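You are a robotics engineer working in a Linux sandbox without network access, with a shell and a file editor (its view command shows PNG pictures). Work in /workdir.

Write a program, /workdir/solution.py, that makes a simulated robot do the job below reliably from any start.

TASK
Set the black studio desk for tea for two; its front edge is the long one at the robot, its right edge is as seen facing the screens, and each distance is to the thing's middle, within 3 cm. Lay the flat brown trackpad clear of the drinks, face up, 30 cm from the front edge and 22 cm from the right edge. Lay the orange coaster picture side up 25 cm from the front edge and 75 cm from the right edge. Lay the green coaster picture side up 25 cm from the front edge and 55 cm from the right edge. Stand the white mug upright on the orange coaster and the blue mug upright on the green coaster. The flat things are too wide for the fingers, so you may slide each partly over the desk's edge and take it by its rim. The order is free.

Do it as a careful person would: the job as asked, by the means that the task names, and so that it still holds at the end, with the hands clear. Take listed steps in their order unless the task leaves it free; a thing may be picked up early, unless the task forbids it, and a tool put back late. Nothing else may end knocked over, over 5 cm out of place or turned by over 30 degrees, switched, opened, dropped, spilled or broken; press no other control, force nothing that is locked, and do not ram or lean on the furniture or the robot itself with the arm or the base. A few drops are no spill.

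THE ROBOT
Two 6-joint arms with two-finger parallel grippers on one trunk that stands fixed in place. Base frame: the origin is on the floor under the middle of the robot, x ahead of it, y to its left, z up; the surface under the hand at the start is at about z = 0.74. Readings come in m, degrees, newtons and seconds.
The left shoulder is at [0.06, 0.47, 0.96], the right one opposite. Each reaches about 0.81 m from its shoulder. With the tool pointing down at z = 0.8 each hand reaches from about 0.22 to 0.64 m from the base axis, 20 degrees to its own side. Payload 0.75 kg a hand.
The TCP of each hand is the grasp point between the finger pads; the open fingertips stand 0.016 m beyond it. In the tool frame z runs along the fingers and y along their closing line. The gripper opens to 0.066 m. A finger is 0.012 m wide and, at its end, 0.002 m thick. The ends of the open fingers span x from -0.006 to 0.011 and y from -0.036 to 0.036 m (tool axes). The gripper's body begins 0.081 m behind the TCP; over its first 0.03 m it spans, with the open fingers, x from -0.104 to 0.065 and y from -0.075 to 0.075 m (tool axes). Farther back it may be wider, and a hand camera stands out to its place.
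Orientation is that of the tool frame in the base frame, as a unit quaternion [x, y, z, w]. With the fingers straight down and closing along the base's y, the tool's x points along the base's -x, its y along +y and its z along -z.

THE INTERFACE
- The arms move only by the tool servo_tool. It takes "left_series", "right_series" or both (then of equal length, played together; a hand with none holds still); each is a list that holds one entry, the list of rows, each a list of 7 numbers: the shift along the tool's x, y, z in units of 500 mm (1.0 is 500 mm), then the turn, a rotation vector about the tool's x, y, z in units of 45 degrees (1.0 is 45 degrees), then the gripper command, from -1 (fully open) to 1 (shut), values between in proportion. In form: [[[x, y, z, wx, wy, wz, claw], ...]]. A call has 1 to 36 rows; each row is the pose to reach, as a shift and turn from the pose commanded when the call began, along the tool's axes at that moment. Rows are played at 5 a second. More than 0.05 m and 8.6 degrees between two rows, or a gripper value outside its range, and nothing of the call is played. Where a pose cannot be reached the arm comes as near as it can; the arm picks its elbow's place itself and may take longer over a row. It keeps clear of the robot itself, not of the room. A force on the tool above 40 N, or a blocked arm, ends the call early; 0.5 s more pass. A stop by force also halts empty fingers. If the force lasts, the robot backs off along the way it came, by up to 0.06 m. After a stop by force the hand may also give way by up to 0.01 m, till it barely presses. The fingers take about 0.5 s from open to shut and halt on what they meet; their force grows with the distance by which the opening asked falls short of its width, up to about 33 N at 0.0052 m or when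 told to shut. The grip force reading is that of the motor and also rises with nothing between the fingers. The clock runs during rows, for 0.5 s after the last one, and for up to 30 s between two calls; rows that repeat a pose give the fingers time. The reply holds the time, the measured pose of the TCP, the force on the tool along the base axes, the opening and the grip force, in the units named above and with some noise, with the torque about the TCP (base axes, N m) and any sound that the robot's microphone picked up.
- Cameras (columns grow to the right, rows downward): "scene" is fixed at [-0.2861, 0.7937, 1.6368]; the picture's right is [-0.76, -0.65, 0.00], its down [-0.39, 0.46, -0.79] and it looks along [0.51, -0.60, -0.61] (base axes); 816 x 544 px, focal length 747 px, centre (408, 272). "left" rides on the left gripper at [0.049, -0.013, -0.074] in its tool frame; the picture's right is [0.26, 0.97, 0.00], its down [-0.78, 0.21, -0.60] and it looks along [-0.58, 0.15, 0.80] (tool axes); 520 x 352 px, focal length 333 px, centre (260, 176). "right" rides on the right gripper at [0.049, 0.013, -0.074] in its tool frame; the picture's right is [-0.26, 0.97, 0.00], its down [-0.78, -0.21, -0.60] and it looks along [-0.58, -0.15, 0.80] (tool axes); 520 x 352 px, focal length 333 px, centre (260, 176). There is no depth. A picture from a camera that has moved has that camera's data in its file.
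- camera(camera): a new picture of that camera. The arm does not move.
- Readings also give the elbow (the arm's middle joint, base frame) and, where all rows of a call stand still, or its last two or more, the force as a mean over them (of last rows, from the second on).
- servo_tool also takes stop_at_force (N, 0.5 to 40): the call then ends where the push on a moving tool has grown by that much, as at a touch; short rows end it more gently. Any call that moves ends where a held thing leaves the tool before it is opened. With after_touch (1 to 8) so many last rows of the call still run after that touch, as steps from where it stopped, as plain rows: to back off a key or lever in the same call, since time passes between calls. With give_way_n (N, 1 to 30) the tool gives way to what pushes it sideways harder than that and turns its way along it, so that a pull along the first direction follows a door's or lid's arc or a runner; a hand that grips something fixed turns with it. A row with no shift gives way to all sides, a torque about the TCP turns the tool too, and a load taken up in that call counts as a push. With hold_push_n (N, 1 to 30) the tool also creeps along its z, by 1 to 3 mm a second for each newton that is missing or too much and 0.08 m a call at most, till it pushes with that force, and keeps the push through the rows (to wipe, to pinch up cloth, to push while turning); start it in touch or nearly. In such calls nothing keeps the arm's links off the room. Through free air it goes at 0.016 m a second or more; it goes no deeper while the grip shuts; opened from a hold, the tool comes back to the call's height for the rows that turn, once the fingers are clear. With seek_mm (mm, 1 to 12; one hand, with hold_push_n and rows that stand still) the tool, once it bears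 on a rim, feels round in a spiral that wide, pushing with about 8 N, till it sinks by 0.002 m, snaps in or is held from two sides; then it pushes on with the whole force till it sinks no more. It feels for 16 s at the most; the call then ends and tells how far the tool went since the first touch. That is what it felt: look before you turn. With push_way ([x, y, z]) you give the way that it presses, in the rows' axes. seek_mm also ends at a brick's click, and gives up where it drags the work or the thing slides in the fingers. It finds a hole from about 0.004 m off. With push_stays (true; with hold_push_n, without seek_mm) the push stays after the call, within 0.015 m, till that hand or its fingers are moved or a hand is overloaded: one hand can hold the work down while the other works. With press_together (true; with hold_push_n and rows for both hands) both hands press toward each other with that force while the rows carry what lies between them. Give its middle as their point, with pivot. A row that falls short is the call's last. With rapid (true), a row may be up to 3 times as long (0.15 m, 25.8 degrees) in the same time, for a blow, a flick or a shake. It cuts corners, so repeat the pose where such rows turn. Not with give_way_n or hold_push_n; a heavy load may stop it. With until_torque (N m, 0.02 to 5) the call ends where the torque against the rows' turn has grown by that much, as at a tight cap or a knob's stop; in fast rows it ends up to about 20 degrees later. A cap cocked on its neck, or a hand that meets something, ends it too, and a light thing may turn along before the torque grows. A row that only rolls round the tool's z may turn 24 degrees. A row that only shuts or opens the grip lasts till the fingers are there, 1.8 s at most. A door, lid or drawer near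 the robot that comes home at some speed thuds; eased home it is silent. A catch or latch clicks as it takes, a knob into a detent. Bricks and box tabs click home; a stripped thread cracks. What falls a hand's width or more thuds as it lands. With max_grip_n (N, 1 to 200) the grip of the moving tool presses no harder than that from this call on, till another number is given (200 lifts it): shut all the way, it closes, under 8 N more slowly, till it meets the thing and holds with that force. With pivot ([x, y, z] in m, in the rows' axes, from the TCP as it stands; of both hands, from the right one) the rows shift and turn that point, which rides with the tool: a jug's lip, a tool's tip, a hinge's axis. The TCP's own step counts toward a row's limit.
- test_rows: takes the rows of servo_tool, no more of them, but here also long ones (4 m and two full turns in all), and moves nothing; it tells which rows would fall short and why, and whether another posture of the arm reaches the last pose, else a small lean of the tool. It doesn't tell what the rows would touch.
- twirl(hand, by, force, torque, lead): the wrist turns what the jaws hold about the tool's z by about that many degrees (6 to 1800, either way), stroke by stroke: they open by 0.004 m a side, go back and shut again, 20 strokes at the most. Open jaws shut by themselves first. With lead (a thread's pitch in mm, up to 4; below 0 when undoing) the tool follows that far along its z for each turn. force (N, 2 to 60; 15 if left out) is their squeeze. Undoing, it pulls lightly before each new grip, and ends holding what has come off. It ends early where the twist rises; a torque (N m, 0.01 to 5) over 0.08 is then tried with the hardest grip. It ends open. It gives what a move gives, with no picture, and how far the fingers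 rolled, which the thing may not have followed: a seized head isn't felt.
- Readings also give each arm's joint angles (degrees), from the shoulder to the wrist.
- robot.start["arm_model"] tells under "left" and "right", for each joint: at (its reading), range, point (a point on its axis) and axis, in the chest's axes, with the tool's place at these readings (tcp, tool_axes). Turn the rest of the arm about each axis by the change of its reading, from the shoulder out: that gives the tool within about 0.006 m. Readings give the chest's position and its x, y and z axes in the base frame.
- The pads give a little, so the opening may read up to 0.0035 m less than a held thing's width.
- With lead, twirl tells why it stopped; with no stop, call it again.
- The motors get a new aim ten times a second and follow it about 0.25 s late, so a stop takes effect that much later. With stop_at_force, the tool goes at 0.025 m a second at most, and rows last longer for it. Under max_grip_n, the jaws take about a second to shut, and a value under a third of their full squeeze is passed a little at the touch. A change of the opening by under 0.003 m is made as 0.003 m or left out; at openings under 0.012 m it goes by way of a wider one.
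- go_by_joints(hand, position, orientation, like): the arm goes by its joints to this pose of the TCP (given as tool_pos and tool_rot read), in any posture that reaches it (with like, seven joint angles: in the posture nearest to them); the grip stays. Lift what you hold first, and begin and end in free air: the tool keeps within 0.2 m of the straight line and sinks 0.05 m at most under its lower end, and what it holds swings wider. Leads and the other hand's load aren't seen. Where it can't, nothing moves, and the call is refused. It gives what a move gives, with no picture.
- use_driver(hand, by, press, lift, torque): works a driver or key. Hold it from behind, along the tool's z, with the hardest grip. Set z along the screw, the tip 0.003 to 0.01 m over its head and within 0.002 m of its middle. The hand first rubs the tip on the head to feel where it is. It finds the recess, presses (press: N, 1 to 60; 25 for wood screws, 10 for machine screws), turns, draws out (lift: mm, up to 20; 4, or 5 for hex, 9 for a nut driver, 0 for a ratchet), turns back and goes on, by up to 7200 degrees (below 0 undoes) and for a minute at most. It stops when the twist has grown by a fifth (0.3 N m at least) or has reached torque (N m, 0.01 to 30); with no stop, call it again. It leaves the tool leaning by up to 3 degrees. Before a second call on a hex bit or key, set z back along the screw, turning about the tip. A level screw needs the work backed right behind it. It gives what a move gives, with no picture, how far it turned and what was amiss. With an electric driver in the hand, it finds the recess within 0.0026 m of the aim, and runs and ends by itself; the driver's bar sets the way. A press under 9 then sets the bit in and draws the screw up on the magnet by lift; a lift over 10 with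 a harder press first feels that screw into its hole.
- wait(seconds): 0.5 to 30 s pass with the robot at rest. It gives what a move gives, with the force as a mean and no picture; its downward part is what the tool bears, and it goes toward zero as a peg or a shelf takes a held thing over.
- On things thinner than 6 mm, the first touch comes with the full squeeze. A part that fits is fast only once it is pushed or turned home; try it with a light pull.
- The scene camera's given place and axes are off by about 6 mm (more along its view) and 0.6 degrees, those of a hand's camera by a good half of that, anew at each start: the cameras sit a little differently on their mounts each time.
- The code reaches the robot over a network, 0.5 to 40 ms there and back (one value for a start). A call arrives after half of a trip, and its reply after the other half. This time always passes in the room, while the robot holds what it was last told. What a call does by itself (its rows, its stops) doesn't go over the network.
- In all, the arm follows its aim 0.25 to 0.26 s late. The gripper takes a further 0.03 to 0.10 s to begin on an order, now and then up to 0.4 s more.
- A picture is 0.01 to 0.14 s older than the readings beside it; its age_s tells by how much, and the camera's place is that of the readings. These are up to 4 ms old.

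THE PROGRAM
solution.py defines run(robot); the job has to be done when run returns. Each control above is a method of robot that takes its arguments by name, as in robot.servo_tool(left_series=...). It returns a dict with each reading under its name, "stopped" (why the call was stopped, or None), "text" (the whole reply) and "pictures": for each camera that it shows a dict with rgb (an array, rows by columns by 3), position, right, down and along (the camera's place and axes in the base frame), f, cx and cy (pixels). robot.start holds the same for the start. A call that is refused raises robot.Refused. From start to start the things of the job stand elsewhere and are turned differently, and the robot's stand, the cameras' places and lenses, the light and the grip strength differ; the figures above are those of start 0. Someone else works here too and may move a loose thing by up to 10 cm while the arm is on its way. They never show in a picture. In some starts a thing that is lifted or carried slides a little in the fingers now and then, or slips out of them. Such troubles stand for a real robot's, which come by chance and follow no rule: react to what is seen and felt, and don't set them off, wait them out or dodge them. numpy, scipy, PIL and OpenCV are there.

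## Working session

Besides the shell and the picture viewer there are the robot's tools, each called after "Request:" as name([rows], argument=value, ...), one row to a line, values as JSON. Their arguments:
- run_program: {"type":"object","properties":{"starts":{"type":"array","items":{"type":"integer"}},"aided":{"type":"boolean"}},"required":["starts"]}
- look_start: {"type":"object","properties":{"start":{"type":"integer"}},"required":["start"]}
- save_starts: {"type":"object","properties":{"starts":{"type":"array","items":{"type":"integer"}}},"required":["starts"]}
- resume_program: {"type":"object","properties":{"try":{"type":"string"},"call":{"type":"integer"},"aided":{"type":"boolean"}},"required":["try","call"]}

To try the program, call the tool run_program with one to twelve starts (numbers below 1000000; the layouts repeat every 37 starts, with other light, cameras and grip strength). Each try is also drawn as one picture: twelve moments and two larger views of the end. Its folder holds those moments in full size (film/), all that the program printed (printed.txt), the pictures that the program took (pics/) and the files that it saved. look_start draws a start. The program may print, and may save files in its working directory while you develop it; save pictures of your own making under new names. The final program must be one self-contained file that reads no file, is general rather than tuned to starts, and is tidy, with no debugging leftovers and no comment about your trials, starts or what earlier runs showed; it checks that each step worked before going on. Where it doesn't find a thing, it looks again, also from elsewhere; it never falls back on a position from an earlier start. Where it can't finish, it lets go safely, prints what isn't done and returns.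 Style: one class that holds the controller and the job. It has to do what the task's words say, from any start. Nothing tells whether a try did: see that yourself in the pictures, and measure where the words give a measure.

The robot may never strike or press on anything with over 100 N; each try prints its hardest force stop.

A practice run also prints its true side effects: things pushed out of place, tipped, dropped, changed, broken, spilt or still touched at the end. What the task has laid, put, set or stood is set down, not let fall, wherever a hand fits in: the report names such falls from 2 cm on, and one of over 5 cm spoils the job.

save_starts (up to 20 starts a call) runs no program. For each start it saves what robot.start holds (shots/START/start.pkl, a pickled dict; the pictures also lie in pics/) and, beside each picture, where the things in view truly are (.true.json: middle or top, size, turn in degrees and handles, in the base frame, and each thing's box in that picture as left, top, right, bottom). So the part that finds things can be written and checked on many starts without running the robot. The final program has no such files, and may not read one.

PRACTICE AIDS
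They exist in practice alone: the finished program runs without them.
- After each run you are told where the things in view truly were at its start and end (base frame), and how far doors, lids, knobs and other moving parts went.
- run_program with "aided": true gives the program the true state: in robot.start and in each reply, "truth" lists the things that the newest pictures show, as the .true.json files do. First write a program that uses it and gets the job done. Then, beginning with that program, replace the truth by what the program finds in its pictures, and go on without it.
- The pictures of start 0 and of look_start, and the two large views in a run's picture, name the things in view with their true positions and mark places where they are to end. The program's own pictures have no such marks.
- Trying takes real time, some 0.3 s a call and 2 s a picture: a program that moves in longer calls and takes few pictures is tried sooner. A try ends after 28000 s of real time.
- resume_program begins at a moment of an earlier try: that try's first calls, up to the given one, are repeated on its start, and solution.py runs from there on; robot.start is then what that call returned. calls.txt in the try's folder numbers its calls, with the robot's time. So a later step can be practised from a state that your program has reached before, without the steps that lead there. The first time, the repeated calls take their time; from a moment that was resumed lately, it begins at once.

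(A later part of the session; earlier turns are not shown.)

```bash
cd /workdir; cat > dev/short.sh <<'E'
sed -E "s/ q \[[^]]*\]//; s/ lack None//; s/\{'(opening|push)': /{/; s/ +/ /g; s/ corner.*true [^]]*\]//" | cut -c1-${1:-130}
E
chmod +x dev/short.sh; for r in 011_start35 011_start47; do awk '/^PLAN/{p=($2=="blue"||$2=="white")} p' runs/$r/trace.txt | grep -A1 -B1 -E "PLAN|'opening': 0\}" | grep -v "^--" | dev/short.sh 150; done; awk '/^PLAN/{p=($2=="blue")} p' runs/011_start47/trace.txt | tail -n 25 | dev/short.sh
```

```text
PLAN white mug left yaw -56 leans (10, 10) off [-30.3 -20.4] cost 0.7 from [645.5 484.4] to [551. 255.5] handle [100. 110.]
 mv l [610 467 904 -56 10] lack [3 0 1] F [-22 -1 0] w 0.066 [640 481] (101.0, 0, 0.74) 
 mv l [621 459 815 -56 10] lack [-2 1 -2] F [5 1 5] w 0.0432 [640 481] (101.0, 0, 0.74) 
 mv l {0} [621 458 814 -56 10] F [-2 1 6] w 0.0044 [643 479] (96.0, 0, 0.74) 
 mv l [619 458 814 -56 10] lack [ 3 0 14] F [ 4 1 -3] w 0.0044 [640 478] (95.0, 0, 0.74) 
look 17 t154 r [ 492 -100 941 18 15] | blu t 61/64 c0.8 s1 [7 5] | gre t 18/18 c0.7 s0 [5 5]
PLAN blue mug right yaw 28 leans (40, 40) off [ 17.3 -32.1] cost 7.7 from [644.3 -82.8] to [426. 18.] handle [240. 250.]
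 mv r [ 643 -125 904 28 40] lack [-4 -2 1] F [-19 -11 2] w 0.066 [638 -88] (-114.0, 0, 0.74) 
 mv r [ 669 -110 828 28 40] lack [-1 -2 -1] F [-24 -14 2] w 0.0432 [638 -88] (-114.0, 0, 0.74) 
 mv r {0} [ 669 -111 828 28 40] F [-20 -12 3] w 0.006 [642 -81] (-122.0, 4, 0.736) 
 mv r [ 667 -111 829 28 40] lack [ 2 0 13] F [-16 -9 -2] w 0.0056 [642 -81] (-124.0, 3, 0.738) 
look 20 t211 l [408 88 943 -25 5] | blu t 41/41 c0.8 s0 [8 3] | whi t 17/17 c1.0 s0 [7 3] | gre t 56/56 c0.6 s0 [6 4] | ora t 23/23 c0.7 s0 [5 0]
PLAN blue mug left yaw -90 leans (25, 25) off [-36.5 0.3] cost 2.4 from [430.7 19.5] to [547.7 55.7] handle [240.]
 mv l [394 34 905 -90 25] lack [0 1 0] F [-14 14 -2] w 0.066 [421 19] (-123.0, 0, 0.74) 
 mv l [393 14 813 -90 25] lack [ 1 -1 2] F [-8 9 5] w 0.0432 [421 19] (-123.0, 0, 0.74) 
 mv l {0} [393 13 812 -90 25] F [-8 10 5] w 0.0072 [422 18] (-124.0, 1, 0.74) 
 mv l [390 14 812 -90 25] lack [ 3 -2 14] F [-2 0 -5] w 0.0068 [419 17] (-126.0, 3, 0.738) 
PLAN white mug left yaw 1 leans (0, 0) off [-0.9 36.5] cost 0.2 from [541.4 471.1] to [497.8 244.9] handle [210. 220.]
 mv l [544 508 902 1 0] lack [1 0 3] F [-17 -2 0] w 0.0659 [552 471] (-146.0, 0, 0.74) 
 mv l [547 509 811 1 0] lack [-1 -1 0] F [5 0 6] w 0.0428 [552 471] (-146.0, 0, 0.74) 
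 mv l {0} [547 509 811 1 0] F [3 1 6] w 0.005 [553 470] (-145.0, 0, 0.74) 
 mv l [543 509 811 2 0] lack [ 4 0 13] F [ 3 0 -4] w 0.005 [549 470] (-145.0, 1, 0.74) 
look 16 t135 r [436 -64 943 6 15] | blu t 60/64 c0.8 s1 [-3 1] | gre t 19/22 c0.6 s0 [-7 2]
PLAN blue mug right yaw 73 leans (30, 30) off [-34.9 10.6] cost 4.8 from [586. -79.5] to [497.7 43.5] handle [290.]
 mv r [545 -85 903 73 30] lack [ 1 -1 2] F [-23 -12 -2] w 0.0659 [589 -81] (-65.0, 0, 0.74) 
look 18 t146 r [444 -66 954 6 15] | blu t 61/64 c0.8 s0 [-2 3] | gre t 24/27 c0.6 s0 [-6 2]
PLAN blue mug right yaw 73 leans (30, 30) off [-34.9 10.6] cost 5.0 from [587.1 -78.2] to [498.5 44. ] handle [290.]
 mv r [545 -83 915 73 30] lack [ 2 -2 -10] F [-24 -12 -3] w 0.0659 [589 -81] (-65.0, 0, 0.74) 
 mv r [554 -61 813 73 30] lack [0 2 2] F [-23 -15 3] w 0.0428 [589 -81] (-65.0, 0, 0.74) 
 mv r {0} [554 -60 814 73 30] F [-24 -16 3] w 0.0076 [586 -81] (-66.0, 3, 0.739) 
 mv r [553 -61 813 73 30] lack [ 1 1 14] F [-5 -3 -2] w 0.0068 [586 -80] (-64.0, 5, 0.738) 
 mv r {0} [554 -60 814 73 30] F [-24 -16 3] w 0.0076 [586 -81] (-66.0, 3, 0.739) 
 mv r [553 -61 813 73 30] lack [ 1 1 14] F [-5 -3 -2] w 0.0068 [586 -80] (-64.0, 5, 0.738) 
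 mv r [551 -62 818 73 30] lack [ 3 2 10] F [ 3 3 -5] w 0.0068 [585 -81] (-64.0, 3, 0.743) 
 mv r [553 -60 826 73 30] lack [1 0 2] F [-14 -8 -8] w 0.0068 [587 -80] (-64.0, 3, 0.751) 
 mv r [545 -50 826 73 30] lack [-1 3 1] F [ 3 1 -7] w 0.0068 [579 -69] (-64.0, 3, 0.751) 
 mv r [534 -35 827 73 30] lack [0 1 1] F [-7 -5 -7] w 0.0068 [567 -53] (-64.0, 3, 0.752) 
 mv r [535 -34 833 73 30] lack [-1 0 8] F [ -7 -6 -11] w 0.0068 [568 -53] (-64.0, 3, 0.759) 
 mv r [534 -35 836 73 30] lack [0 1 5] F [ -2 -1 -13] w 0.0068 [567 -54] (-64.0, 3, 0.762) 
 mv r [534 -34 841 73 30] lack [-1 0 1] F [ -3 -2 -12] w 0.0068 [568 -53] (-64.0, 3, 0.767) 
 mv r [524 -22 843 73 30] lack [ 0 1 -2] F [ 0 0 -12] w 0.0068 [557 -40] (-64.0, 3, 0.768) 
 mv r [519 -6 848 73 30] lack [ -5 -2 -25] F [-11 -10 -2] w 0.0068 [553 -24] (-64.0, 4, 0.773) 
 mv r [505 7 838 73 30] lack [-2 -1 3] F [17 13 -2] w 0.0068 [540 -11] (-64.0, 4, 0.764) 
 mv r [493 18 837 73 30] lack [0 0 5] F [19 15 -3] w 0.0068 [526 1] (-63.0, 4, 0.762) 
 mv r [480 29 838 73 30] lack [2 3 3] F [-15 -14 -7] w 0.0068 [514 12] (-63.0, 4, 0.764) 
 mv r [475 47 857 73 30] lack [ -3 -2 -15] F [-24 -26 -3] w 0.0065 [510 30] (-63.0, 5, 0.782) 
 mv r [465 59 848 73 30] lack [-2 -1 -6] F [5 6 3] w 0.0065 [500 43] (-63.0, 6, 0.773) 
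 mv r [464 58 823 73 30] lack [-2 -1 1] F [7 6 3] w 0.0065 [499 42] (-63.0, 6, 0.748) 
 mv r {4} [465 60 819 73 30] F [2 2 8] w 0.0065 [500 45] (-63.0, 7, 0.744) 
 mv r {4} [465 60 819 73 30] F [4 3 6] w 0.0065 [500 45] (-63.0, 7, 0.744) 
 mv r {0.043} [465 61 819 73 30] F [13 14 1] w 0.0425 [504 46] (-59.0, 0, 0.746) 
 mv r [470 66 869 73 36] F [19 21 -4] w 0.0425 [504 45] (-59.0, 0, 0.746) 
 mv r [466 55 907 73 36] lack [ 0 -2 3] F [12 14 -5] w 0.0425 [504 45] (-59.0, 0, 0.746) 
 mv r {0.066} [466 55 907 73 36] F [16 17 -4] w 0.0655 [504 45] (-59.0, 0, 0.746) 
look 20 t185 r [364 -13 949 34 15] | blu t 56/64 c0.8 s0 [-5 1] | gre t 39/41 c0.4 s0 [-8 0]
look 21 t188 r [ 281 -162 950 -4 -5] | tra t 62/63 c0.9 s0 [-1 1]
```

```bash
cd /workdir && ls && ls runs | tail -20 && wc -l dev/main.py && sed -n 1,330p dev/main.py
```

```text
dev
pics
runs
shots
solution.py
start0
006_start6
007_start12
007_start20
007_start21
007_start23
007_start31
007_start35
007_start4
007_start9
008_start0
009_start1
009_start35
009_start8
010_start1
010_start35
010_start40
010_start47
011_start1
011_start35
011_start47
1008 dev/main.py
"""Sets the studio desk for tea for two.

The flat things are pressed with two fingertips and slid to their places; the mugs are pinched by
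their wall and carried low over the desk. Everything is measured with the hand cameras. One Kalman
filter holds both the places of the things and the errors of each arm's readings.
"""
from types import SimpleNamespace

import cv2
import numpy as np
from scipy.spatial.transform import Rotation

DESK_Z = 0.74
HANDS = {"left": 1, "right": -1}

# Half length, half width and thickness of the flat things.
FLATS = {"trackpad": (0.08, 0.0575, 0.008),
         "orange coaster": (0.0475, 0.0475, 0.006),
         "green coaster": (0.0475, 0.0475, 0.006)}
# Distances from the desk's front and right edges.
GOALS = {"trackpad": (0.30, 0.22), "orange coaster": (0.25, 0.75), "green coaster": (0.25, 0.55)}
COASTER_OF = {"white mug": "orange coaster", "blue mug": "green coaster"}
THINGS = (*FLATS, *COASTER_OF)
MUG_RADIUS, MUG_WALL, MUG_HEIGHT = 0.039, 0.0365, 0.095
LIP_RADIUS = {"white mug": 0.04, "blue mug": 0.039}
HANDLE_BEARINGS = np.radians(np.arange(0, 360, 10))
# The weakest change of colour per pixel, in desk brightnesses, that counts as a thing's edge.
EDGE_FLOOR = {"trackpad": 0.035, "orange coaster": 0.1, "green coaster": 0.1, "white mug": 0.08, "blue mug": 0.06}

# Corners of one finger in the tool frame, y counted outward from its pad.
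FINGER = np.array([(-.006, 0, .016), (.011, 0, .016), (-.006, .003, .016), (.011, .003, .016),
                   (-.018, 0, -.05), (.018, 0, -.05), (-.018, .03, -.035), (.018, .03, -.035),
                   (-.012, .05, -.03), (.012, .05, -.03)])

# The underside of the gripper's body and its camera.
BODY = np.array([(x, y, -0.081) for x in np.linspace(-0.104, 0.065, 7) for y in np.linspace(-0.075, 0.075, 6)]
                + [(0.065, y, -0.06) for y in (-0.035, 0, 0.035)])
WIDE, PINCH, PRESS = 0.066, 0.043, 0.033
PINCH_DEPTH, HOVER = 0.04, 0.025
# A mug is carried so low that, should it slip, it lands while its wall is still between the fingers.
CARRY_LIFT, STEP_UP = 0.014, 0.014
TRAVEL_Z, VIEW_Z = 0.905, 0.94

# Where the studio's gear stands: from and to the front edge, from and to the right edge, top.
GEAR = {"computer": (0.42, 0.75, 0.14, 0.40, 0.86), "drive": (0.49, 0.75, 0.14, 0.40, 0.98),
        "keyboard": (0.415, 0.75, 0.38, 0.82, 0.765), "mixer": (0.425, 0.75, 0.82, 1.3, 0.855),
        "faders": (0.47, 0.75, 0.82, 1.3, 0.92), "controller": (0.0, 0.14, 0.865, 1.17, 0.795),
        "microphone boom": (-0.05, 0.75, -0.2, 0.09, 1.5)}
PLATFORM_FRONT, PLATFORM_TOP = 0.185, 0.85

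# A tool pose is x, y, z, yaw and lean.
PARKED = {"left": (0.28, 0.38, 1.0, 0, 0), "right": (0.25, -0.33, 1.0, 0, 0)}
SURVEY = {"right": [(0.28, -0.22, 1.0, 0, -15), (0.33, -0.22, 0.98, 70, -5), (0.33, -0.2, 1.0, -90, 0)],
          "left": [(0.36, 0.36, 1.02, 0, -5), (0.32, 0.24, 1.0, -90, -5), (0.28, 0.1, 1.0, 0, -15)]}

# The filter's state: six joint offsets and the camera's seat for each arm, x, y and turn for each
# thing and for the sighting being fitted, and the camera's error in the newest picture alone.
SLOT = {"left": slice(0, 12), "right": slice(12, 24),
        **{name: slice(24 + 3 * i, 27 + 3 * i) for i, name in enumerate(THINGS)},
        "sighting": slice(39, 42), "picture": slice(42, 48)}
STATE_SIZE = 48


def unit(vector):
    return vector / (np.linalg.norm(vector, axis=-1, keepdims=True) + 1e-12)


def ramp(value, low, high):
    return np.clip((value - low) / (high - low), 0, 1)


def heading(angle):
    return np.stack([np.cos(angle), np.sin(angle)], -1)


def turned(points, angle):
    """Points (..., 2 or 3) turned about the vertical."""
    x, y, *rest = np.moveaxis(np.asarray(points, float), -1, 0)
    cos, sin = np.cos(angle), np.sin(angle)
    return np.stack(np.broadcast_arrays(cos * x - sin * y, sin * x + cos * y, *rest), -1)


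def tool_axes(yaw, lean):
    """The tool with its closing line level and its fingers leaning by `lean` toward `yaw` (degrees)."""
    cy, sy, cl, sl = (f(np.radians(a)) for a in (yaw, lean) for f in (np.cos, np.sin))
    return np.array([[-cy * cl, -sy, cy * sl], [-sy * cl, cy, sy * sl], [-sl, 0, -cl]])


def raised(pose, height):
    """The tool pose drawn up by that height, and back the more the fingers lean."""
    return pose + height * np.r_[-pose[4] / 100 * heading(np.radians(pose[3])), 1, 0, 0]


def above(pose):
    """The tool pose drawn up to the height at which the hand passes over the mugs."""
    return raised(pose, max(TRAVEL_Z - pose[2], 0))


class TeaSetter:
    def __init__(self, robot):
        self.robot = robot
        self.reading = robot.start
        self.shoulder, self.links = {}, {}
        for hand in HANDS:
            model = robot.start["arm_model"][hand]
            chain = np.array([model["point"][1], model["point"][3], model["point"][5], model["tcp"]])
            self.shoulder[hand] = chain[0] + robot.start["chest position"]
            self.links[hand] = np.linalg.norm(np.diff(chain, axis=0), axis=1)
        self.state = np.zeros(STATE_SIZE)
        self.cov = np.eye(STATE_SIZE)
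        for hand in HANDS:
            self.forget_arm(hand)
        self.known = set()
        self.handle_votes = {mug: np.zeros(len(HANDLE_BEARINGS)) for mug in COASTER_OF}
        self.desk_colours = {hand: [] for hand in HANDS}
        self.desk_views = []
        self.corner = None
        self.tries = dict.fromkeys(THINGS, 0)
        self.unconfirmed = set()
        self.commanded_axes = {hand: self.read_pose(hand)[1] for hand in HANDS}
        self.opening = dict.fromkeys(HANDS, WIDE)
        self.camera_seat = {}
        for hand in HANDS:
            position, axes = self.read_pose(hand)
            self.camera_seat[hand] = (robot.start["pictures"][hand]["position"] - position) @ axes

    # ---------------------------------------------------------------- the arms' geometry

    def read_pose(self, hand):
        return (np.array(self.reading[hand + "_tool_pos"]),
                Rotation.from_quat(self.reading[hand + "_tool_rot"]).as_matrix())

    def posture(self, hand, position, axes):
        """The joints' axes and places for a tool pose, with the arm's stretch and the wrist's bend."""
        upper, fore, tool = self.links[hand]
        shoulder, wrist = self.shoulder[hand], position - tool * axes[:, 2]
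        stretch = np.linalg.norm(wrist - shoulder)
        out = (wrist - shoulder) / stretch
        hinge = unit(np.array([-out[1], out[0], 0]))
        along = (upper ** 2 - fore ** 2 + stretch ** 2) / (2 * stretch)
        elbow = shoulder + along * out + np.sqrt(max(upper ** 2 - along ** 2, 0)) * np.cross(out, hinge)
        forearm = unit(wrist - elbow)
        bend_axis = unit(np.cross(forearm, axes[:, 2])) * np.copysign(1, self.reading[hand + "_joint angles"][5])
        return SimpleNamespace(axes=np.array([(0, 0, 1), hinge, hinge, forearm, bend_axis, axes[:, 2]]),
                               points=np.array([shoulder, shoulder, elbow, wrist, wrist, wrist]),
                               stretch=stretch, bend=np.degrees(np.arccos(np.clip(forearm @ axes[:, 2], -1, 1))))

    def joint_effects(self, hand, position, axes):
        """How each joint's offset turns (rows 0-2) and shifts (rows 3-5) the tool."""
        joints = self.posture(hand, position, axes)
        return np.vstack([joints.axes.T, np.cross(joints.axes, position - joints.points).T])

    # ---------------------------------------------------------------- the filter

    def reset(self, key, mean, spread):
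        slot = SLOT[key]
        self.state[slot] = mean
        self.cov[slot, :] = self.cov[:, slot] = 0
        self.cov[slot, slot] = np.diag(np.square(spread))

    def condition(self, rows, spread):
        """Tells the filter that rows @ state is zero."""
        gain = np.linalg.solve(rows @ self.cov @ rows.T + np.diag(np.square(spread)), rows @ self.cov).T
        self.state = self.state - gain @ rows @ self.state
        self.cov = self.cov - gain @ rows @ self.cov

    def forget_arm(self, hand):
        """The joints may be off by degrees, yet the fingertips only by millimetres."""
        self.reset(hand, 0, [np.radians(3)] * 6 + [np.radians(0.4)] * 3 + [0.003] * 3)
        rows = np.zeros((3, STATE_SIZE))
        place = np.array([0.42, 0.15 * HANDS[hand], 0.85])
        rows[:, SLOT[hand]][:, :6] = self.joint_effects(hand, place, tool_axes(0, 0))[3:]
        self.condition(rows, [0.007] * 3)

    def place(self, name):
        return self.state[SLOT[name]].copy()

    # ---------------------------------------------------------------- pictures

    def make_view(self, hand, picture):
        """A picture, balanced so that the desk is grey and of brightness 1, with its camera's data."""
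        position, axes = self.read_pose(hand)
        view = SimpleNamespace(hand=hand, tcp=position, focal=picture["f"],
                               centre=np.array([picture["cx"], picture["cy"]]) - 0.5,
                               read_eye=np.array(picture["position"]),
                               read_axes=np.array([picture["right"], picture["down"], picture["along"]]))
        view.effects = np.hstack([self.joint_effects(hand, position, axes), np.kron(np.eye(2), axes)])
        view.eye, view.axes = view.read_eye, view.read_axes
        rgb = np.asarray(picture["rgb"], np.float32)
        view.open = np.ones(rgb.shape[:2], np.uint8)
        for finger in self.fingers(self.reading[hand + "_grip_width"]):
            self.blank(view.open, self.project(view, finger @ axes.T + position), 12)
        view.open[:3] = view.open[-3:] = view.open[:, :3] = view.open[:, -3:] = 0
        self.desk_colours[hand].append(np.percentile(rgb[view.open > 0], 40, axis=0) + 1)
        colours = np.array(self.desk_colours[hand][:4])
        desk = np.median(colours / colours.mean(1, keepdims=True), 0) * np.median(colours.mean(1))
        view.image = cv2.GaussianBlur(rgb / desk.astype(np.float32), (0, 0), 1.0)
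        self.aim_view(view, self.state, own_error=False)
        return view

    @staticmethod
    def fingers(opening):
        return [(FINGER + (0, opening / 2, 0)) * (1, side, 1) for side in (-1, 1)]

    @staticmethod
    def blank(mask, pixels, margin):
        hull = cv2.convexHull(np.clip(pixels, -5000, 5000).astype(np.int32))
        cv2.fillConvexPoly(mask, hull, 0)
        cv2.polylines(mask, [hull], True, 0, 2 * margin)

    @staticmethod
    def aim_view(view, state, own_error=True):
        """Puts the view's camera where the state says it truly was."""
        error = view.effects @ state[SLOT[view.hand]] + own_error * state[SLOT["picture"]]
        turn = Rotation.from_rotvec(error[:3]).as_matrix()
        view.pivot = view.tcp + error[3:]
        view.eye = view.pivot + turn @ (view.read_eye - view.tcp)
        view.axes = view.read_axes @ turn.T

    @staticmethod
    def project(view, points):
        local = (points - view.eye) @ view.axes.T
        return view.centre + view.focal * local[..., :2] / np.maximum(local[..., 2:], 0.005)

    @staticmethod
    def pick(image, pixels, *layer):
        """The image's values at the nearest pixels; those outside it get the border's."""
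        column = np.clip(np.rint(pixels[..., 0]), 0, image.shape[1] - 1).astype(int)
        row = np.clip(np.rint(pixels[..., 1]), 0, image.shape[0] - 1).astype(int)
        return image[(row, column, *layer)]

    @staticmethod
    def likeness(view, name):
        """How well each pixel's colour fits the thing, from 0 to 1."""
        red, green, blue = cv2.split(cv2.GaussianBlur(view.image, (0, 0), 1.2))
        top = np.maximum(np.maximum(red, green), blue) + 0.2
        bluish = ramp((blue - np.maximum(red, green)) / top, 0.1, 0.22)
        least = np.minimum(np.minimum(red, green), blue)
        white = ramp(least, 1.5, 2.2) * ramp(least / top, 0.68, 0.78)
        if name == "trackpad":
            return ramp(red - green - np.maximum(green - blue, 0), 0, 0.18) * ramp((red - green) / top, 0.36, 0.28)
        if name == "orange coaster":
            return ramp((red - green) / top, 0.12, 0.25) * ramp(red, 1.4, 1.9)
        if name == "green coaster":
            return np.maximum(ramp((green - np.maximum(red, blue)) / top, 0.03, 0.12), 0.6 * bluish)
        if name == "floor":
            return ramp((green - blue) / top, 0.06, 0.11) * ramp(green, 0.9, 1.4)
        return bluish if name == "blue mug" else white

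    @staticmethod
    def edge_layers(view, floor):
        """For each of twelve directions of the normal, how clear an edge lies at or near each pixel."""
        dx, dy = (cv2.Sobel(view.image, cv2.CV_32F, *order) / 8 for order in ((1, 0), (0, 1)))
        xx, xy, yy = (cv2.GaussianBlur((a * b).mean(2), (0, 0), 1.0) for a, b in ((dx, dx), (dx, dy), (dy, dy)))
        across = [np.sqrt(np.maximum(c * c * xx + 2 * c * s * xy + s * s * yy, 0))
                  for c, s in heading(np.arange(12) * np.pi / 12).astype(np.float32)]
        layers = [ramp(across[k] - 2 * across[k - 6], 0.2 * floor, floor) for k in range(12)]
        return np.dstack([cv2.GaussianBlur(cv2.dilate(layer, np.ones((5, 5))), (0, 0), 1.5) for layer in layers])

    # ---------------------------------------------------------------- the things' shapes

    def foot(self, name, places):
        """The height that the thing stands on at each of the places."""
        height = np.full(np.shape(places)[:-1], DESK_Z)
        if name in COASTER_OF:
            for flat in self.known & set(FLATS):
                *half, thickness = FLATS[flat]
                x, y, turn = self.place(flat)
                on_it = (np.abs(turned(places[..., :2] - (x, y), -turn)) < half).all(-1)
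                height = np.where(on_it, DESK_Z + thickness, height)
        return height

    def shape(self, name, places, eye):
        """For each place: points on the outline as seen from the eye, the outline's direction there,
        points that have the thing's colour and points just beside the thing."""
        if name in FLATS:
            *half, thickness = FLATS[name]
            steps = np.linspace(-0.88, 0.88, 16)
            sides = [turned(np.c_[np.ones(16), steps], k * np.pi / 2) for k in range(4)]
            rim = np.vstack(sides) * half
            course = np.repeat([(0, 1, 0), (-1, 0, 0), (0, -1, 0), (1, 0, 0)], 16, 0)
            grid = np.stack(np.meshgrid(steps[::3], steps[::3]), -1).reshape(-1, 2) * half
            beside = (np.vstack(sides) * np.add(half, 0.009))[::2]
            rim, grid, beside = (np.c_[p, np.full(len(p), thickness)] for p in (rim, grid, beside))
            turn = places[:, 2:]
        else:
            toward = eye[:2] - places[:, :2]
            turn = np.arctan2(toward[:, 1:], toward[:, :1])
            flank = np.arccos(np.minimum(MUG_RADIUS / np.linalg.norm(toward, axis=1, keepdims=True), 0.99))

            def ring(radius, angle, height):
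                return np.stack(np.broadcast_arrays(radius * np.cos(angle), radius * np.sin(angle), height), -1)

            far = np.pi + (np.pi - flank) * np.linspace(-0.9, 0.9, 20)
            near = flank * np.linspace(-0.8, 0.8, 12)
            flanks, heights = flank * np.repeat([-1, 1], 10), np.tile(np.linspace(0.012, 0.088, 10), 2)
            rim = np.hstack([ring(LIP_RADIUS[name], far, MUG_HEIGHT - 0.001), ring(0.0355, 0.7 * near, MUG_HEIGHT),
                             ring(0.0375, near, 0.002), ring(MUG_RADIUS, flanks, heights)])
            course = np.hstack([ring(1, np.hstack([far, 0.7 * near, near]) + np.pi / 2, 0), ring(0, flanks, 1)])
            grid = ring(MUG_RADIUS, np.tile(near[:, 1::3], 5), np.repeat(np.linspace(0.015, 0.08, 5), 4))
            beside = np.hstack([ring(0.048, far[:, ::2], MUG_HEIGHT), ring(0.048, flanks, heights)])
        origin = np.c_[places[:, :2], self.foot(name, places)][:, None]
        return SimpleNamespace(rim=turned(rim, turn) + origin, course=turned(course, turn),
                               inside=turned(grid, turn) + origin, beside=turned(beside, turn) + origin)

    def mug_hull(self, view, mug):
        """The pixels of the mug's rim and base."""
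        place = self.place(mug)
        circle = place[:2] + MUG_RADIUS * heading(HANDLE_BEARINGS)
        return np.vstack([self.project(view, np.c_[circle, np.full(len(circle), self.foot(mug, place) + height)])
                          for height in (0, MUG_HEIGHT)])

    def unhidden(self, view, name):
        """The pixels in which neither the fingers nor a mug can hide the thing."""
        mask = view.open.copy()
        for mug in self.known & set(COASTER_OF) - {name}:
            ranges = [np.linalg.norm(self.place(thing)[:2] - view.eye[:2]) for thing in (mug, name) if thing in THINGS]
            if name not in COASTER_OF or name not in self.known or ranges[0] < ranges[1]:
                self.blank(mask, self.mug_hull(view, mug), 4)
        return mask

    def normals(self, view, shape):
        pixels = self.project(view, shape.rim)
        course = unit(self.project(view, shape.rim + 1e-3 * shape.course) - pixels)
        return pixels, np.stack([course[..., 1], -course[..., 0]], -1)

    def mean_seen(self, view, values, mask, points):
        pixels = self.project(view, points)
        seen = self.pick(mask, pixels)
        return (self.pick(values, pixels) * seen).sum(-1) / (seen.sum(-1) + 0.5), seen.mean(-1)
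```

```bash
cd /workdir && sed -n 330,700p dev/main.py
```

```text
        return (self.pick(values, pixels) * seen).sum(-1) / (seen.sum(-1) + 0.5), seen.mean(-1)

    def colour_fit(self, view, like, mask, shape):
        inside, share = self.mean_seen(view, like, mask, shape.inside)
        return inside - self.mean_seen(view, like, mask, shape.beside)[0], share

    # ---------------------------------------------------------------- finding things

    @staticmethod
    def in_range(view, places):
        return np.linalg.norm(places[..., :2] - view.eye[:2], axis=-1) < 1.3 * (view.eye[2] - DESK_Z) + 0.03

    def candidates(self, view, name, like, mask):
        """The few places at which the thing's outline and colour fit the picture best."""
        if name in self.known:
            low, high = self.place(name)[:2] - 0.14, self.place(name)[:2] + 0.14
        else:
            low, high = (0.2, -0.65), (0.74, 0.7)
        spots = np.stack(np.meshgrid(*(np.arange(a, b, 0.008) for a, b in zip(low, high)), 0), -1).reshape(-1, 3)
        colour, share = self.mean_seen(view, like, mask, self.shape(name, spots, view.eye).inside)
        colour *= (share > 0.1) & self.in_range(view, spots)
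        spots = spots[(colour > 0.25) & (colour > 0.6 * colour.max())]
        if not len(spots):
            return []
        edges = self.edge_layers(view, EDGE_FLOOR[name])

        def score(places):
            shape = self.shape(name, places, view.eye)
            pixels, normal = self.normals(view, shape)
            layer = np.rint(np.arctan2(normal[..., 1], normal[..., 0]) * 12 / np.pi).astype(int) % 12
            outline = ((self.pick(edges, pixels, layer) - 0.35) * self.pick(mask, pixels)).mean(-1)
            contrast, seen = self.colour_fit(view, like, mask, shape)
            return outline + 0.5 * (contrast - 0.2) * seen

        period = {"trackpad": 180}.get(name, 90 if name in FLATS else 1)
        turns = np.radians(np.arange(0, period, 9))
        places = (spots[:, None] + turns[:, None] * (0, 0, 1)).reshape(-1, 3)
        scores = np.concatenate([score(part) for part in np.array_split(places, 1 + len(places) // 3000)])
        nudges = np.stack(np.meshgrid(*[np.linspace(-1, 1, 5)] * 3), -1).reshape(-1, 3) * (0.005, 0.005, 0.08)
        found = []
        while len(found) < 3 and scores.max() > 0:
            best = places[scores.argmax()]
            found.append((best + nudges)[score(best + nudges).argmax()])
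            scores[np.linalg.norm(places[:, :2] - best[:2], axis=1) < 0.02] = 0
        return found

    @staticmethod
    def snap(view, pixels, normal, reach):
        """How many times `normal` the strongest edge lies from each pixel, and its strength."""
        steps = np.arange(-reach - 0.5, reach + 0.6, 0.25)
        profile = 0
        for aside in (-1.5, 0, 1.5):
            line = (pixels + aside * normal[:, ::-1] * (1, -1))[:, None] + steps[:, None] * normal[:, None]
            profile = profile + cv2.remap(view.image, line.astype(np.float32), None, cv2.INTER_LINEAR) / 3
        slope = np.sqrt(np.square(profile[:, 4:] - profile[:, :-4]).mean(-1) / np.square(normal).sum(-1, keepdims=True))
        best = (slope * np.exp(-0.3 * (steps[2:-2] / reach) ** 2)).argmax(1)
        peak = (best > 0) & (best < slope.shape[1] - 1)
        return steps[2:-2][best], slope[np.arange(len(best)), best] * peak

    def fit(self, view, name, guess, like, mask):
        """Fits the thing's outline and the camera's errors to the picture's edges, from a guess on."""
        self.reset("sighting", guess, (0.05, 0.05, 0.5))
        prior = np.linalg.inv(self.cov + 1e-12 * np.eye(STATE_SIZE))
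        state = self.state.copy()
        for reach in (7, 6, 4, 3, 2.5, 2.5):
            self.aim_view(view, state)
            place = state[SLOT["sighting"]]
            shape = self.shape(name, place[None], view.eye)
            rim = shape.rim[0]
            local = (rim - view.eye) @ view.axes.T
            depth = np.maximum(local[:, 2:], 0.005)
            grain = np.clip(0.27 / depth, 1, 3)
            pixels, normal = (a[0] for a in self.normals(view, shape))
            offset, strength = self.snap(view, pixels, normal * grain, reach)
            seen = self.pick(mask, pixels) > 0
            used = seen & (strength > EDGE_FLOOR[name])
            pull = view.focal / depth / grain * np.c_[normal, -(normal * local[:, :2] / depth).sum(1)] @ view.axes
            rows = np.zeros((len(rim), STATE_SIZE))
            rows[:, SLOT["picture"]] = np.c_[np.cross(pull, rim - view.pivot), -pull]
            rows[:, SLOT[view.hand]] = rows[:, SLOT["picture"]] @ view.effects
            spin = np.cross(rim - (*place[:2], 0), pull)[:, 2] * (name in FLATS)
            rows[:, SLOT["sighting"]] = np.c_[pull[:, :2], spin]
            step, noise = np.zeros(STATE_SIZE), 2.0 if name in FLATS else 4.0
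            for _ in range(3):
                weight = used / (1 + (2 * (offset - rows @ step) / reach) ** 2) / noise ** 2
                information = prior + rows.T * weight @ rows
                step = np.linalg.solve(information, rows.T @ (weight * offset) + prior @ (self.state - state))
            state += step
        support = (used & (np.abs(offset - rows @ step) < 1.5)).sum()
        contrast, share = np.ravel(self.colour_fit(view, like, mask, shape))
        change = state - self.state
        self.aim_view(view, self.state)
        return SimpleNamespace(state=state, cov=np.linalg.inv(information), support=support, seen=seen.sum(),
                               contrast=contrast, share=share, strain=change @ prior @ change)

    def sight(self, view, name):
        """Looks for the thing in the view. Returns "there", "moved" or None (not made out)."""
        like, mask = self.likeness(view, name), self.unhidden(view, name)
        guesses = self.candidates(view, name, like, mask)
        if name in self.known and self.in_range(view, self.place(name)):
            around = 0.007 * heading(HANDLE_BEARINGS[::6]) if name in COASTER_OF else []
            guesses = [self.place(name) + (*nudge, 0) for nudge in [(0, 0), *around]] + guesses
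        fits = [self.fit(view, name, guess, like, mask) for guess in guesses]
        fits = [fit for fit in fits if fit.support >= max(10, 0.62 * fit.seen, 14 * (name in FLATS)) and fit.strain < 25
                and (fit.contrast > 0.2 or fit.share < 0.15)]
        if not fits:
            return None
        best = max(fits, key=lambda fit: 2 * fit.support - fit.seen - 0.3 * fit.strain + 3 * (fit is fits[0]))
        old, new = SLOT[name], SLOT["sighting"]
        rows = np.zeros((3, STATE_SIZE))
        rows[:, old], rows[:, new] = -np.eye(3), np.eye(3)
        period = np.pi if name == "trackpad" else np.pi / 2
        best.state[new.stop - 1] -= period * np.round((rows @ best.state)[2] / period)
        shift, slack = rows @ best.state, np.array([0.0025, 0.0025, 0.03 if name in FLATS else 9])
        same = name in self.known and shift @ np.linalg.solve(rows @ best.cov @ rows.T + np.diag(slack ** 2), shift) < 14
        if not same and (best.support < max(28, 0.75 * best.seen) or best.contrast < 0.3
                         or np.linalg.eigvalsh(best.cov[new, new][:2, :2]).max() > 0.03 ** 2):
            return None
        self.state, self.cov = best.state, best.cov
        if same:
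            self.condition(rows, slack / 5)
        order = np.arange(STATE_SIZE)
        order[old], order[new] = np.arange(STATE_SIZE)[new], np.arange(STATE_SIZE)[old]
        self.state, self.cov = self.state[order], self.cov[np.ix_(order, order)]
        self.known.add(name)
        self.aim_view(view, self.state)
        if name in COASTER_OF:
            self.handle_votes[name] = same * self.handle_votes[name] + self.handle_evidence(view, name, like, mask)
        return "there" if same else "moved"

    def handle_evidence(self, view, mug, like, mask):
        """For each bearing: above zero where a handle is seen there, below where it is seen not to be."""
        place, arc = self.place(mug), np.radians(np.linspace(-70, 70, 7))
        loop = np.c_[0.045 + 0.026 * np.cos(arc), 0 * arc, 0.052 + 0.026 * np.sin(arc)]
        pixels = self.project(view, turned(loop, HANDLE_BEARINGS[:, None]) + (*place[:2], self.foot(mug, place)))
        mask = mask.copy()
        self.blank(mask, self.mug_hull(view, mug), 2)
        return ((self.pick(cv2.dilate(like, np.ones((5, 5))), pixels) - 0.6) * self.pick(mask, pixels)).sum(1)

    def study(self, hand, picture):
        """Takes in what the picture tells. Returns the view, with what was made out of each thing."""
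        view = self.make_view(hand, picture)
        self.reset("picture", 0, [np.radians(0.3)] * 3 + [0.0012] * 3)
        view.verdicts = {name: self.sight(view, name) for name in reversed(THINGS)}
        view.bare = self.unhidden(view, "floor")
        for flat in self.known & set(FLATS):
            self.blank(view.bare, self.project(view, self.shape(flat, self.place(flat)[None], view.eye).rim[0]), 5)
        return view

    def look(self, hand, pose=None):
        if pose is not None:
            self.travel(hand, pose)
        return self.study(hand, self.robot.camera(camera=hand)["pictures"][hand])

    def viewpoints(self, target, name=None, hand=None):
        """Poses from which to see the target, the handiest first and each unlike those before."""
        options = []
        others = {thing: self.place(thing) for thing in self.known - {name}}
        mugs = np.array([others[mug][:2] for mug in COASTER_OF if mug in others and COASTER_OF[mug] != name])
        blocks = self.blocks(others)
        for side in HANDS:
            bearing = self.bearing(side, target)
            for yaw in bearing + np.arange(-90, 91, 15):
                for lean in (-15, -5, 5, 15, 25):
                    axes = tool_axes(yaw, lean)
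                    seat = axes @ self.camera_seat[side]
                    ray = axes @ (0.005, 0, 0) - seat
                    eye = target + ray * (VIEW_Z + seat[2] - target[2]) / ray[2]
                    pose = np.r_[eye - seat, yaw, lean]
                    cost = self.strain(side, pose) + abs(lean + 5) / 20 + abs(yaw) / 90 + 2 * (hand not in (None, side))
                    if cost < np.inf and pose[0] > 0.23 and self.gap(self.hand_points(pose, WIDE), blocks) > 0.03:
                        near = target[:2] + 0.25 * (eye - target)[:2]
                        hidden = len(mugs) and np.linalg.norm(mugs - near, axis=1).min() < 0.1
                        options.append((cost + 3 * hidden, side, pose))
        chosen = []
        for _, side, pose in sorted(options, key=lambda option: option[0]):
            if all(side != other or abs(pose[3] - taken[3]) > 40 for other, taken in chosen):
                chosen.append((side, pose))
        return chosen

    def find(self, name, hand=None):
        """Looks at the thing where it was last, from several sides if need be, then all over the desk."""
        if name in self.known:
            target = np.r_[self.place(name)[:2], DESK_Z + MUG_HEIGHT / 2 * (name in COASTER_OF)]
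            for side, pose in self.viewpoints(target, name, hand)[:3]:
                verdict = self.look(side, pose).verdicts[name]
                if verdict:
                    return verdict
            self.known.remove(name)
            spots = sorted(self.spots(0.15), key=lambda spot: np.linalg.norm(spot - target[:2]))
        else:
            spots = self.spots(0.15)
        for spot in spots:
            for side, pose in self.viewpoints(np.r_[spot, DESK_Z + 0.02])[:1]:
                if self.look(side, pose).verdicts[name]:
                    return "moved"
        return None

    # ---------------------------------------------------------------- the desk

    def edge_scores(self, view, axis, lines, along):
        """How much each line (x or y constant, by `axis`) in the desk's plane looks like the desk's edge."""
        self.aim_view(view, self.state, own_error=False)
        points = np.full((len(lines), len(along), 3), DESK_Z)
        points[..., axis], points[..., 1 - axis] = lines[:, None], along
        pixels = self.project(view, points).astype(np.float32)
        seen = self.pick(view.bare, pixels).astype(np.float32)
        strip, floor = (cv2.blur(cv2.remap(image, pixels, None, cv2.INTER_LINEAR), (3, 1))
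                        for image in (view.image, self.likeness(view, "floor")))
        slope = ramp(np.sqrt(np.square(np.gradient(strip, axis=0)).mean(-1)), 0.03, 0.2)
        floor_beyond = cv2.filter2D(floor * seen, -1, np.repeat(np.float32([0.1, 0, -0.1]), [10, 1, 10])[:, None])
        return ((slope - 0.2 + floor_beyond) * seen).sum(1)

    def locate_desk(self):
        """Finds the desk's front right corner in the survey's views. Returns how clearly."""
        corner, margins = [], []
        for axis, lines in enumerate((np.arange(0.17, 0.45, 0.002), np.arange(-0.85, -0.35, 0.002))):
            along = corner[0] + np.arange(0.02, 0.33, 0.004) if axis else np.arange(-0.48, 0.3, 0.004)
            scores = sum(self.edge_scores(view, axis, lines, along) for view in self.desk_views)
            scores = np.convolve(scores, (0.1, 0.2, 0.4, 0.2, 0.1), "same")
            corner.append(lines[scores.argmax()])
            margins.append(scores.max() - max(scores[np.abs(lines - corner[-1]) > 0.022].max(), 0))
        self.corner = np.array(corner)
        return min(margins)

    def survey(self):
        """Looks over the desk with both hands. Returns whether its edges were made out."""
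        self.desk_views += [self.study(hand, self.robot.start["pictures"][hand]) for hand in HANDS]
        for hand in ("left", "right"):
            self.desk_views += [self.look(hand, pose) for pose in SURVEY[hand]]
        for front, right, yaw in ((0.16, 0.3, -90), (0.08, 0.28, -55), (0.2, 0.28, -70), (0.05, 0.3, -90)):
            spot = self.corner + (front, right) if self.locate_desk() > 8 else (0.28 + front, right - 0.55)
            self.desk_views.append(self.look("right", (*spot, 0.97, yaw, -12)))
            if self.locate_desk() > 45:
                return True
        return self.locate_desk() > 20

    def spots(self, spacing):
        """A grid over the free part of the desk."""
        return [self.corner + (front, right)
                for right in np.arange(0.19, 1.12, spacing) for front in np.arange(0.36, 0.05, -spacing)[::-1]]

    # ---------------------------------------------------------------- planning

    def bearing(self, hand, spot):
        x, y = spot[:2] - self.shoulder[hand][:2]
        return np.degrees(np.arctan2(y, x))

    def strain(self, hand, pose):
        """A cost for how near the pose is to the arm's limits; infinite beyond them."""
        joints = self.posture(hand, pose[:3], tool_axes(*pose[3:]))
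        if not (0.26 < joints.stretch < 0.58 and 15 < joints.bend < 112):
            return np.inf
        return 1.5 * ramp(joints.stretch, 0.545, 0.58) ** 2 + ramp(joints.bend, 28, 15) + ramp(joints.bend, 100, 112)

    def hand_points(self, pose, opening):
        corners = np.vstack(self.fingers(opening))
        return np.vstack([corners, (corners + np.roll(corners, 4, 0)) / 2, BODY]) @ tool_axes(*pose[3:]).T + pose[:3]

    def handle_bearings(self, mug):
        votes = self.handle_votes[mug]
        return HANDLE_BEARINGS[votes >= votes.max() - 1]

    def handle_blocks(self, mug, spot):
        return [(*(spot[:2] + 0.062 * way), 0, 0, 0, 0.015, DESK_Z + MUG_HEIGHT - 0.006)
                for way in heading(self.handle_bearings(mug))]

    def blocks(self, places, handles=True):
        """What is in the way, as rounded boxes: x, y, turn, half length, half width, rounding, top."""
        boxes = [(PLATFORM_FRONT - 0.5, 0, 0, 0.5, 1, 0, PLATFORM_TOP)]
        for near, far, right, left, top in GEAR.values():
            middle = self.corner + ((near + far) / 2, (right + left) / 2)
            boxes.append((*middle, 0, (far - near) / 2, (left - right) / 2, 0, top))
        for name, place in places.items():
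            if name in FLATS:
                boxes.append((*place, *FLATS[name][:2], 0, DESK_Z + FLATS[name][2]))
            else:
                boxes.append((*place[:2], 0, 0, 0, MUG_RADIUS, DESK_Z + MUG_HEIGHT + 0.006))
                boxes += self.handle_blocks(name, place) * handles
        return np.array(boxes)

    @staticmethod
    def gap(points, boxes):
        """The least distance from the points to the boxes; below zero inside one."""
        beyond = np.abs(turned(points[:, None, :2] - boxes[:, :2], -boxes[:, 2])) - boxes[:, 3:5]
        aside = np.linalg.norm(np.maximum(beyond, 0), axis=-1) + np.minimum(beyond.max(-1), 0) - boxes[:, 5]
        return np.maximum(aside, points[:, None, 2] - boxes[:, 6]).min()

    def way_is_free(self, name, goal, places):
        """Whether the thing itself can go straight to the goal."""
        start = places[name]
        others = {thing: place for thing, place in places.items() if thing != name}
        if name in FLATS:
            outline = self.shape(name, start[None], None).rim[0] * (1, 1, 0) + (0, 0, DESK_Z - 0.05)
            on_way = at_goal = self.blocks(others, handles=False)
        else:
            rim = np.vstack([MUG_RADIUS * heading(HANDLE_BEARINGS), 0.077 * heading(self.handle_bearings(name))])
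            outline = np.c_[start[:2] + rim, np.full(len(rim), DESK_Z - 0.05)]
            outline[len(HANDLE_BEARINGS):, 2] = DESK_Z + 0.025
            on_way = self.blocks({thing: place for thing, place in others.items() if thing in COASTER_OF})
            at_goal = self.blocks({thing: place for thing, place in others.items()
                                   if thing != COASTER_OF[name] or np.linalg.norm(place[:2] - goal) > 0.02})
        shift = np.r_[goal - start[:2], 0]
        gaps = [self.gap(outline + part * shift, on_way) for part in np.linspace(0, 1, 12)]
        return (gaps[0] > -0.012 and min(gaps) > min(0.008, gaps[0] - 0.002)
                and self.gap(outline + shift, at_goal) > 0.006)

    def grip_pose(self, plan, spot, part=0.0):
        """The tool's pose while it has the thing at the spot, with that part of the way behind it."""
        lean = plan.leans[0] + part * (plan.leans[1] - plan.leans[0])
        if plan.name in FLATS:
            point = np.r_[spot[:2] + plan.offset, DESK_Z + FLATS[plan.name][2]]
        else:
            # The part of the slanting finger that is inside the mug is kept short and centred on the wall.
            slant = np.tan(np.radians(lean + 6))
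            depth = min(PINCH_DEPTH, 0.028 / slant)
            ahead = (depth * slant - 0.017 * np.cos(np.radians(lean))) / 2 * heading(np.radians(plan.yaw))
            point = np.r_[spot[:2] + plan.offset + ahead, self.foot(plan.name, spot) + MUG_HEIGHT - depth]
        return np.r_[point - tool_axes(plan.yaw, lean) @ FINGER[1], plan.yaw, lean]

    def grips(self, name, start, goal):
        """The ways to take the thing that an arm reaches at both ends, each with a first cost."""
        for hand in HANDS:
            bearing = (self.bearing(hand, start) + self.bearing(hand, goal)) / 2
            for yaw in bearing + np.arange(-90, 91, 15):
                if name in FLATS:
                    inward = -heading(np.radians(bearing))
                    offsets = [0 * inward, 0.02 * inward]
                else:
                    offsets = [side * MUG_WALL * heading(np.radians(yaw + 90)) for side in (-1, 1)]
                for offset in offsets:
                    plan = SimpleNamespace(name=name, goal=goal, hand=hand, yaw=yaw, offset=offset)
                    costs = {}
                    for lean in range(0, 41 if self.foot(name, goal) > DESK_Z else 56, 5):
                        plan.leans = (lean, lean)
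                        ends = [self.grip_pose(plan, spot) for spot in (start, goal)]
                        costs[lean] = [(lean / 30) ** 3 + max(self.strain(hand, pose), self.strain(hand, above(pose)))
                                       for pose in ends]
                    if name in FLATS:
                        best = [min(costs, key=lambda lean: costs[lean][end]) for end in (0, 1)]
                        choices = {tuple(best), (best[0], min(best[1] + 10, 55))}
                    else:
                        choices = {(lean, lean) for lean in sorted(costs, key=lambda lean: sum(costs[lean]))[:3]}
                    for leans in choices:
                        cost = (costs[leans[0]][0] + costs[leans[1]][1] + abs(yaw - bearing) / 120
                                + 25 * np.linalg.norm(offset) * (name in FLATS))
                        if cost < np.inf:
                            yield SimpleNamespace(**{**vars(plan), "leans": leans, "cost": cost})

    def plan(self, name, goal, places):
        """The best way to take the thing straight to the goal, or None."""
        if not self.way_is_free(name, goal, places):
            return None
        start = places[name][:2]
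        blocks = self.blocks({mug: place for mug, place in places.items() if mug != name and mug in COASTER_OF})
        best = None
        for plan in sorted(self.grips(name, start, goal), key=lambda plan: plan.cost):
            if best and plan.cost > best.cost:
                break
            poses = [self.grip_pose(plan, start + part * (goal - start), part) for part in np.linspace(0, 1, 6)]
            points = [self.hand_points(pose, PRESS if name in FLATS else PINCH) for pose in poses]
            coming = [self.hand_points(raised(poses[end], height), WIDE) for end in (0, -1) for height in (HOVER, 0.06)]
            gap = self.gap(np.vstack(points + coming), blocks)
            if name in FLATS:
                gap = min(gap, np.vstack([p[-len(BODY):] for p in points])[:, 2].min() - DESK_Z - 0.008)
                tips = points[0][points[0][:, 2] < DESK_Z + 0.016]
                gap = min(gap, tips[:, 0].min() - self.corner[0] + 0.002)
            else:
                own = np.array([(*start, 0, 0, 0, MUG_RADIUS, self.foot(name, start) + MUG_HEIGHT)])
                gap = min(gap, self.gap(points[0][-len(BODY):], own),
                          self.gap(points[0], np.array(self.handle_blocks(name, start))))
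```

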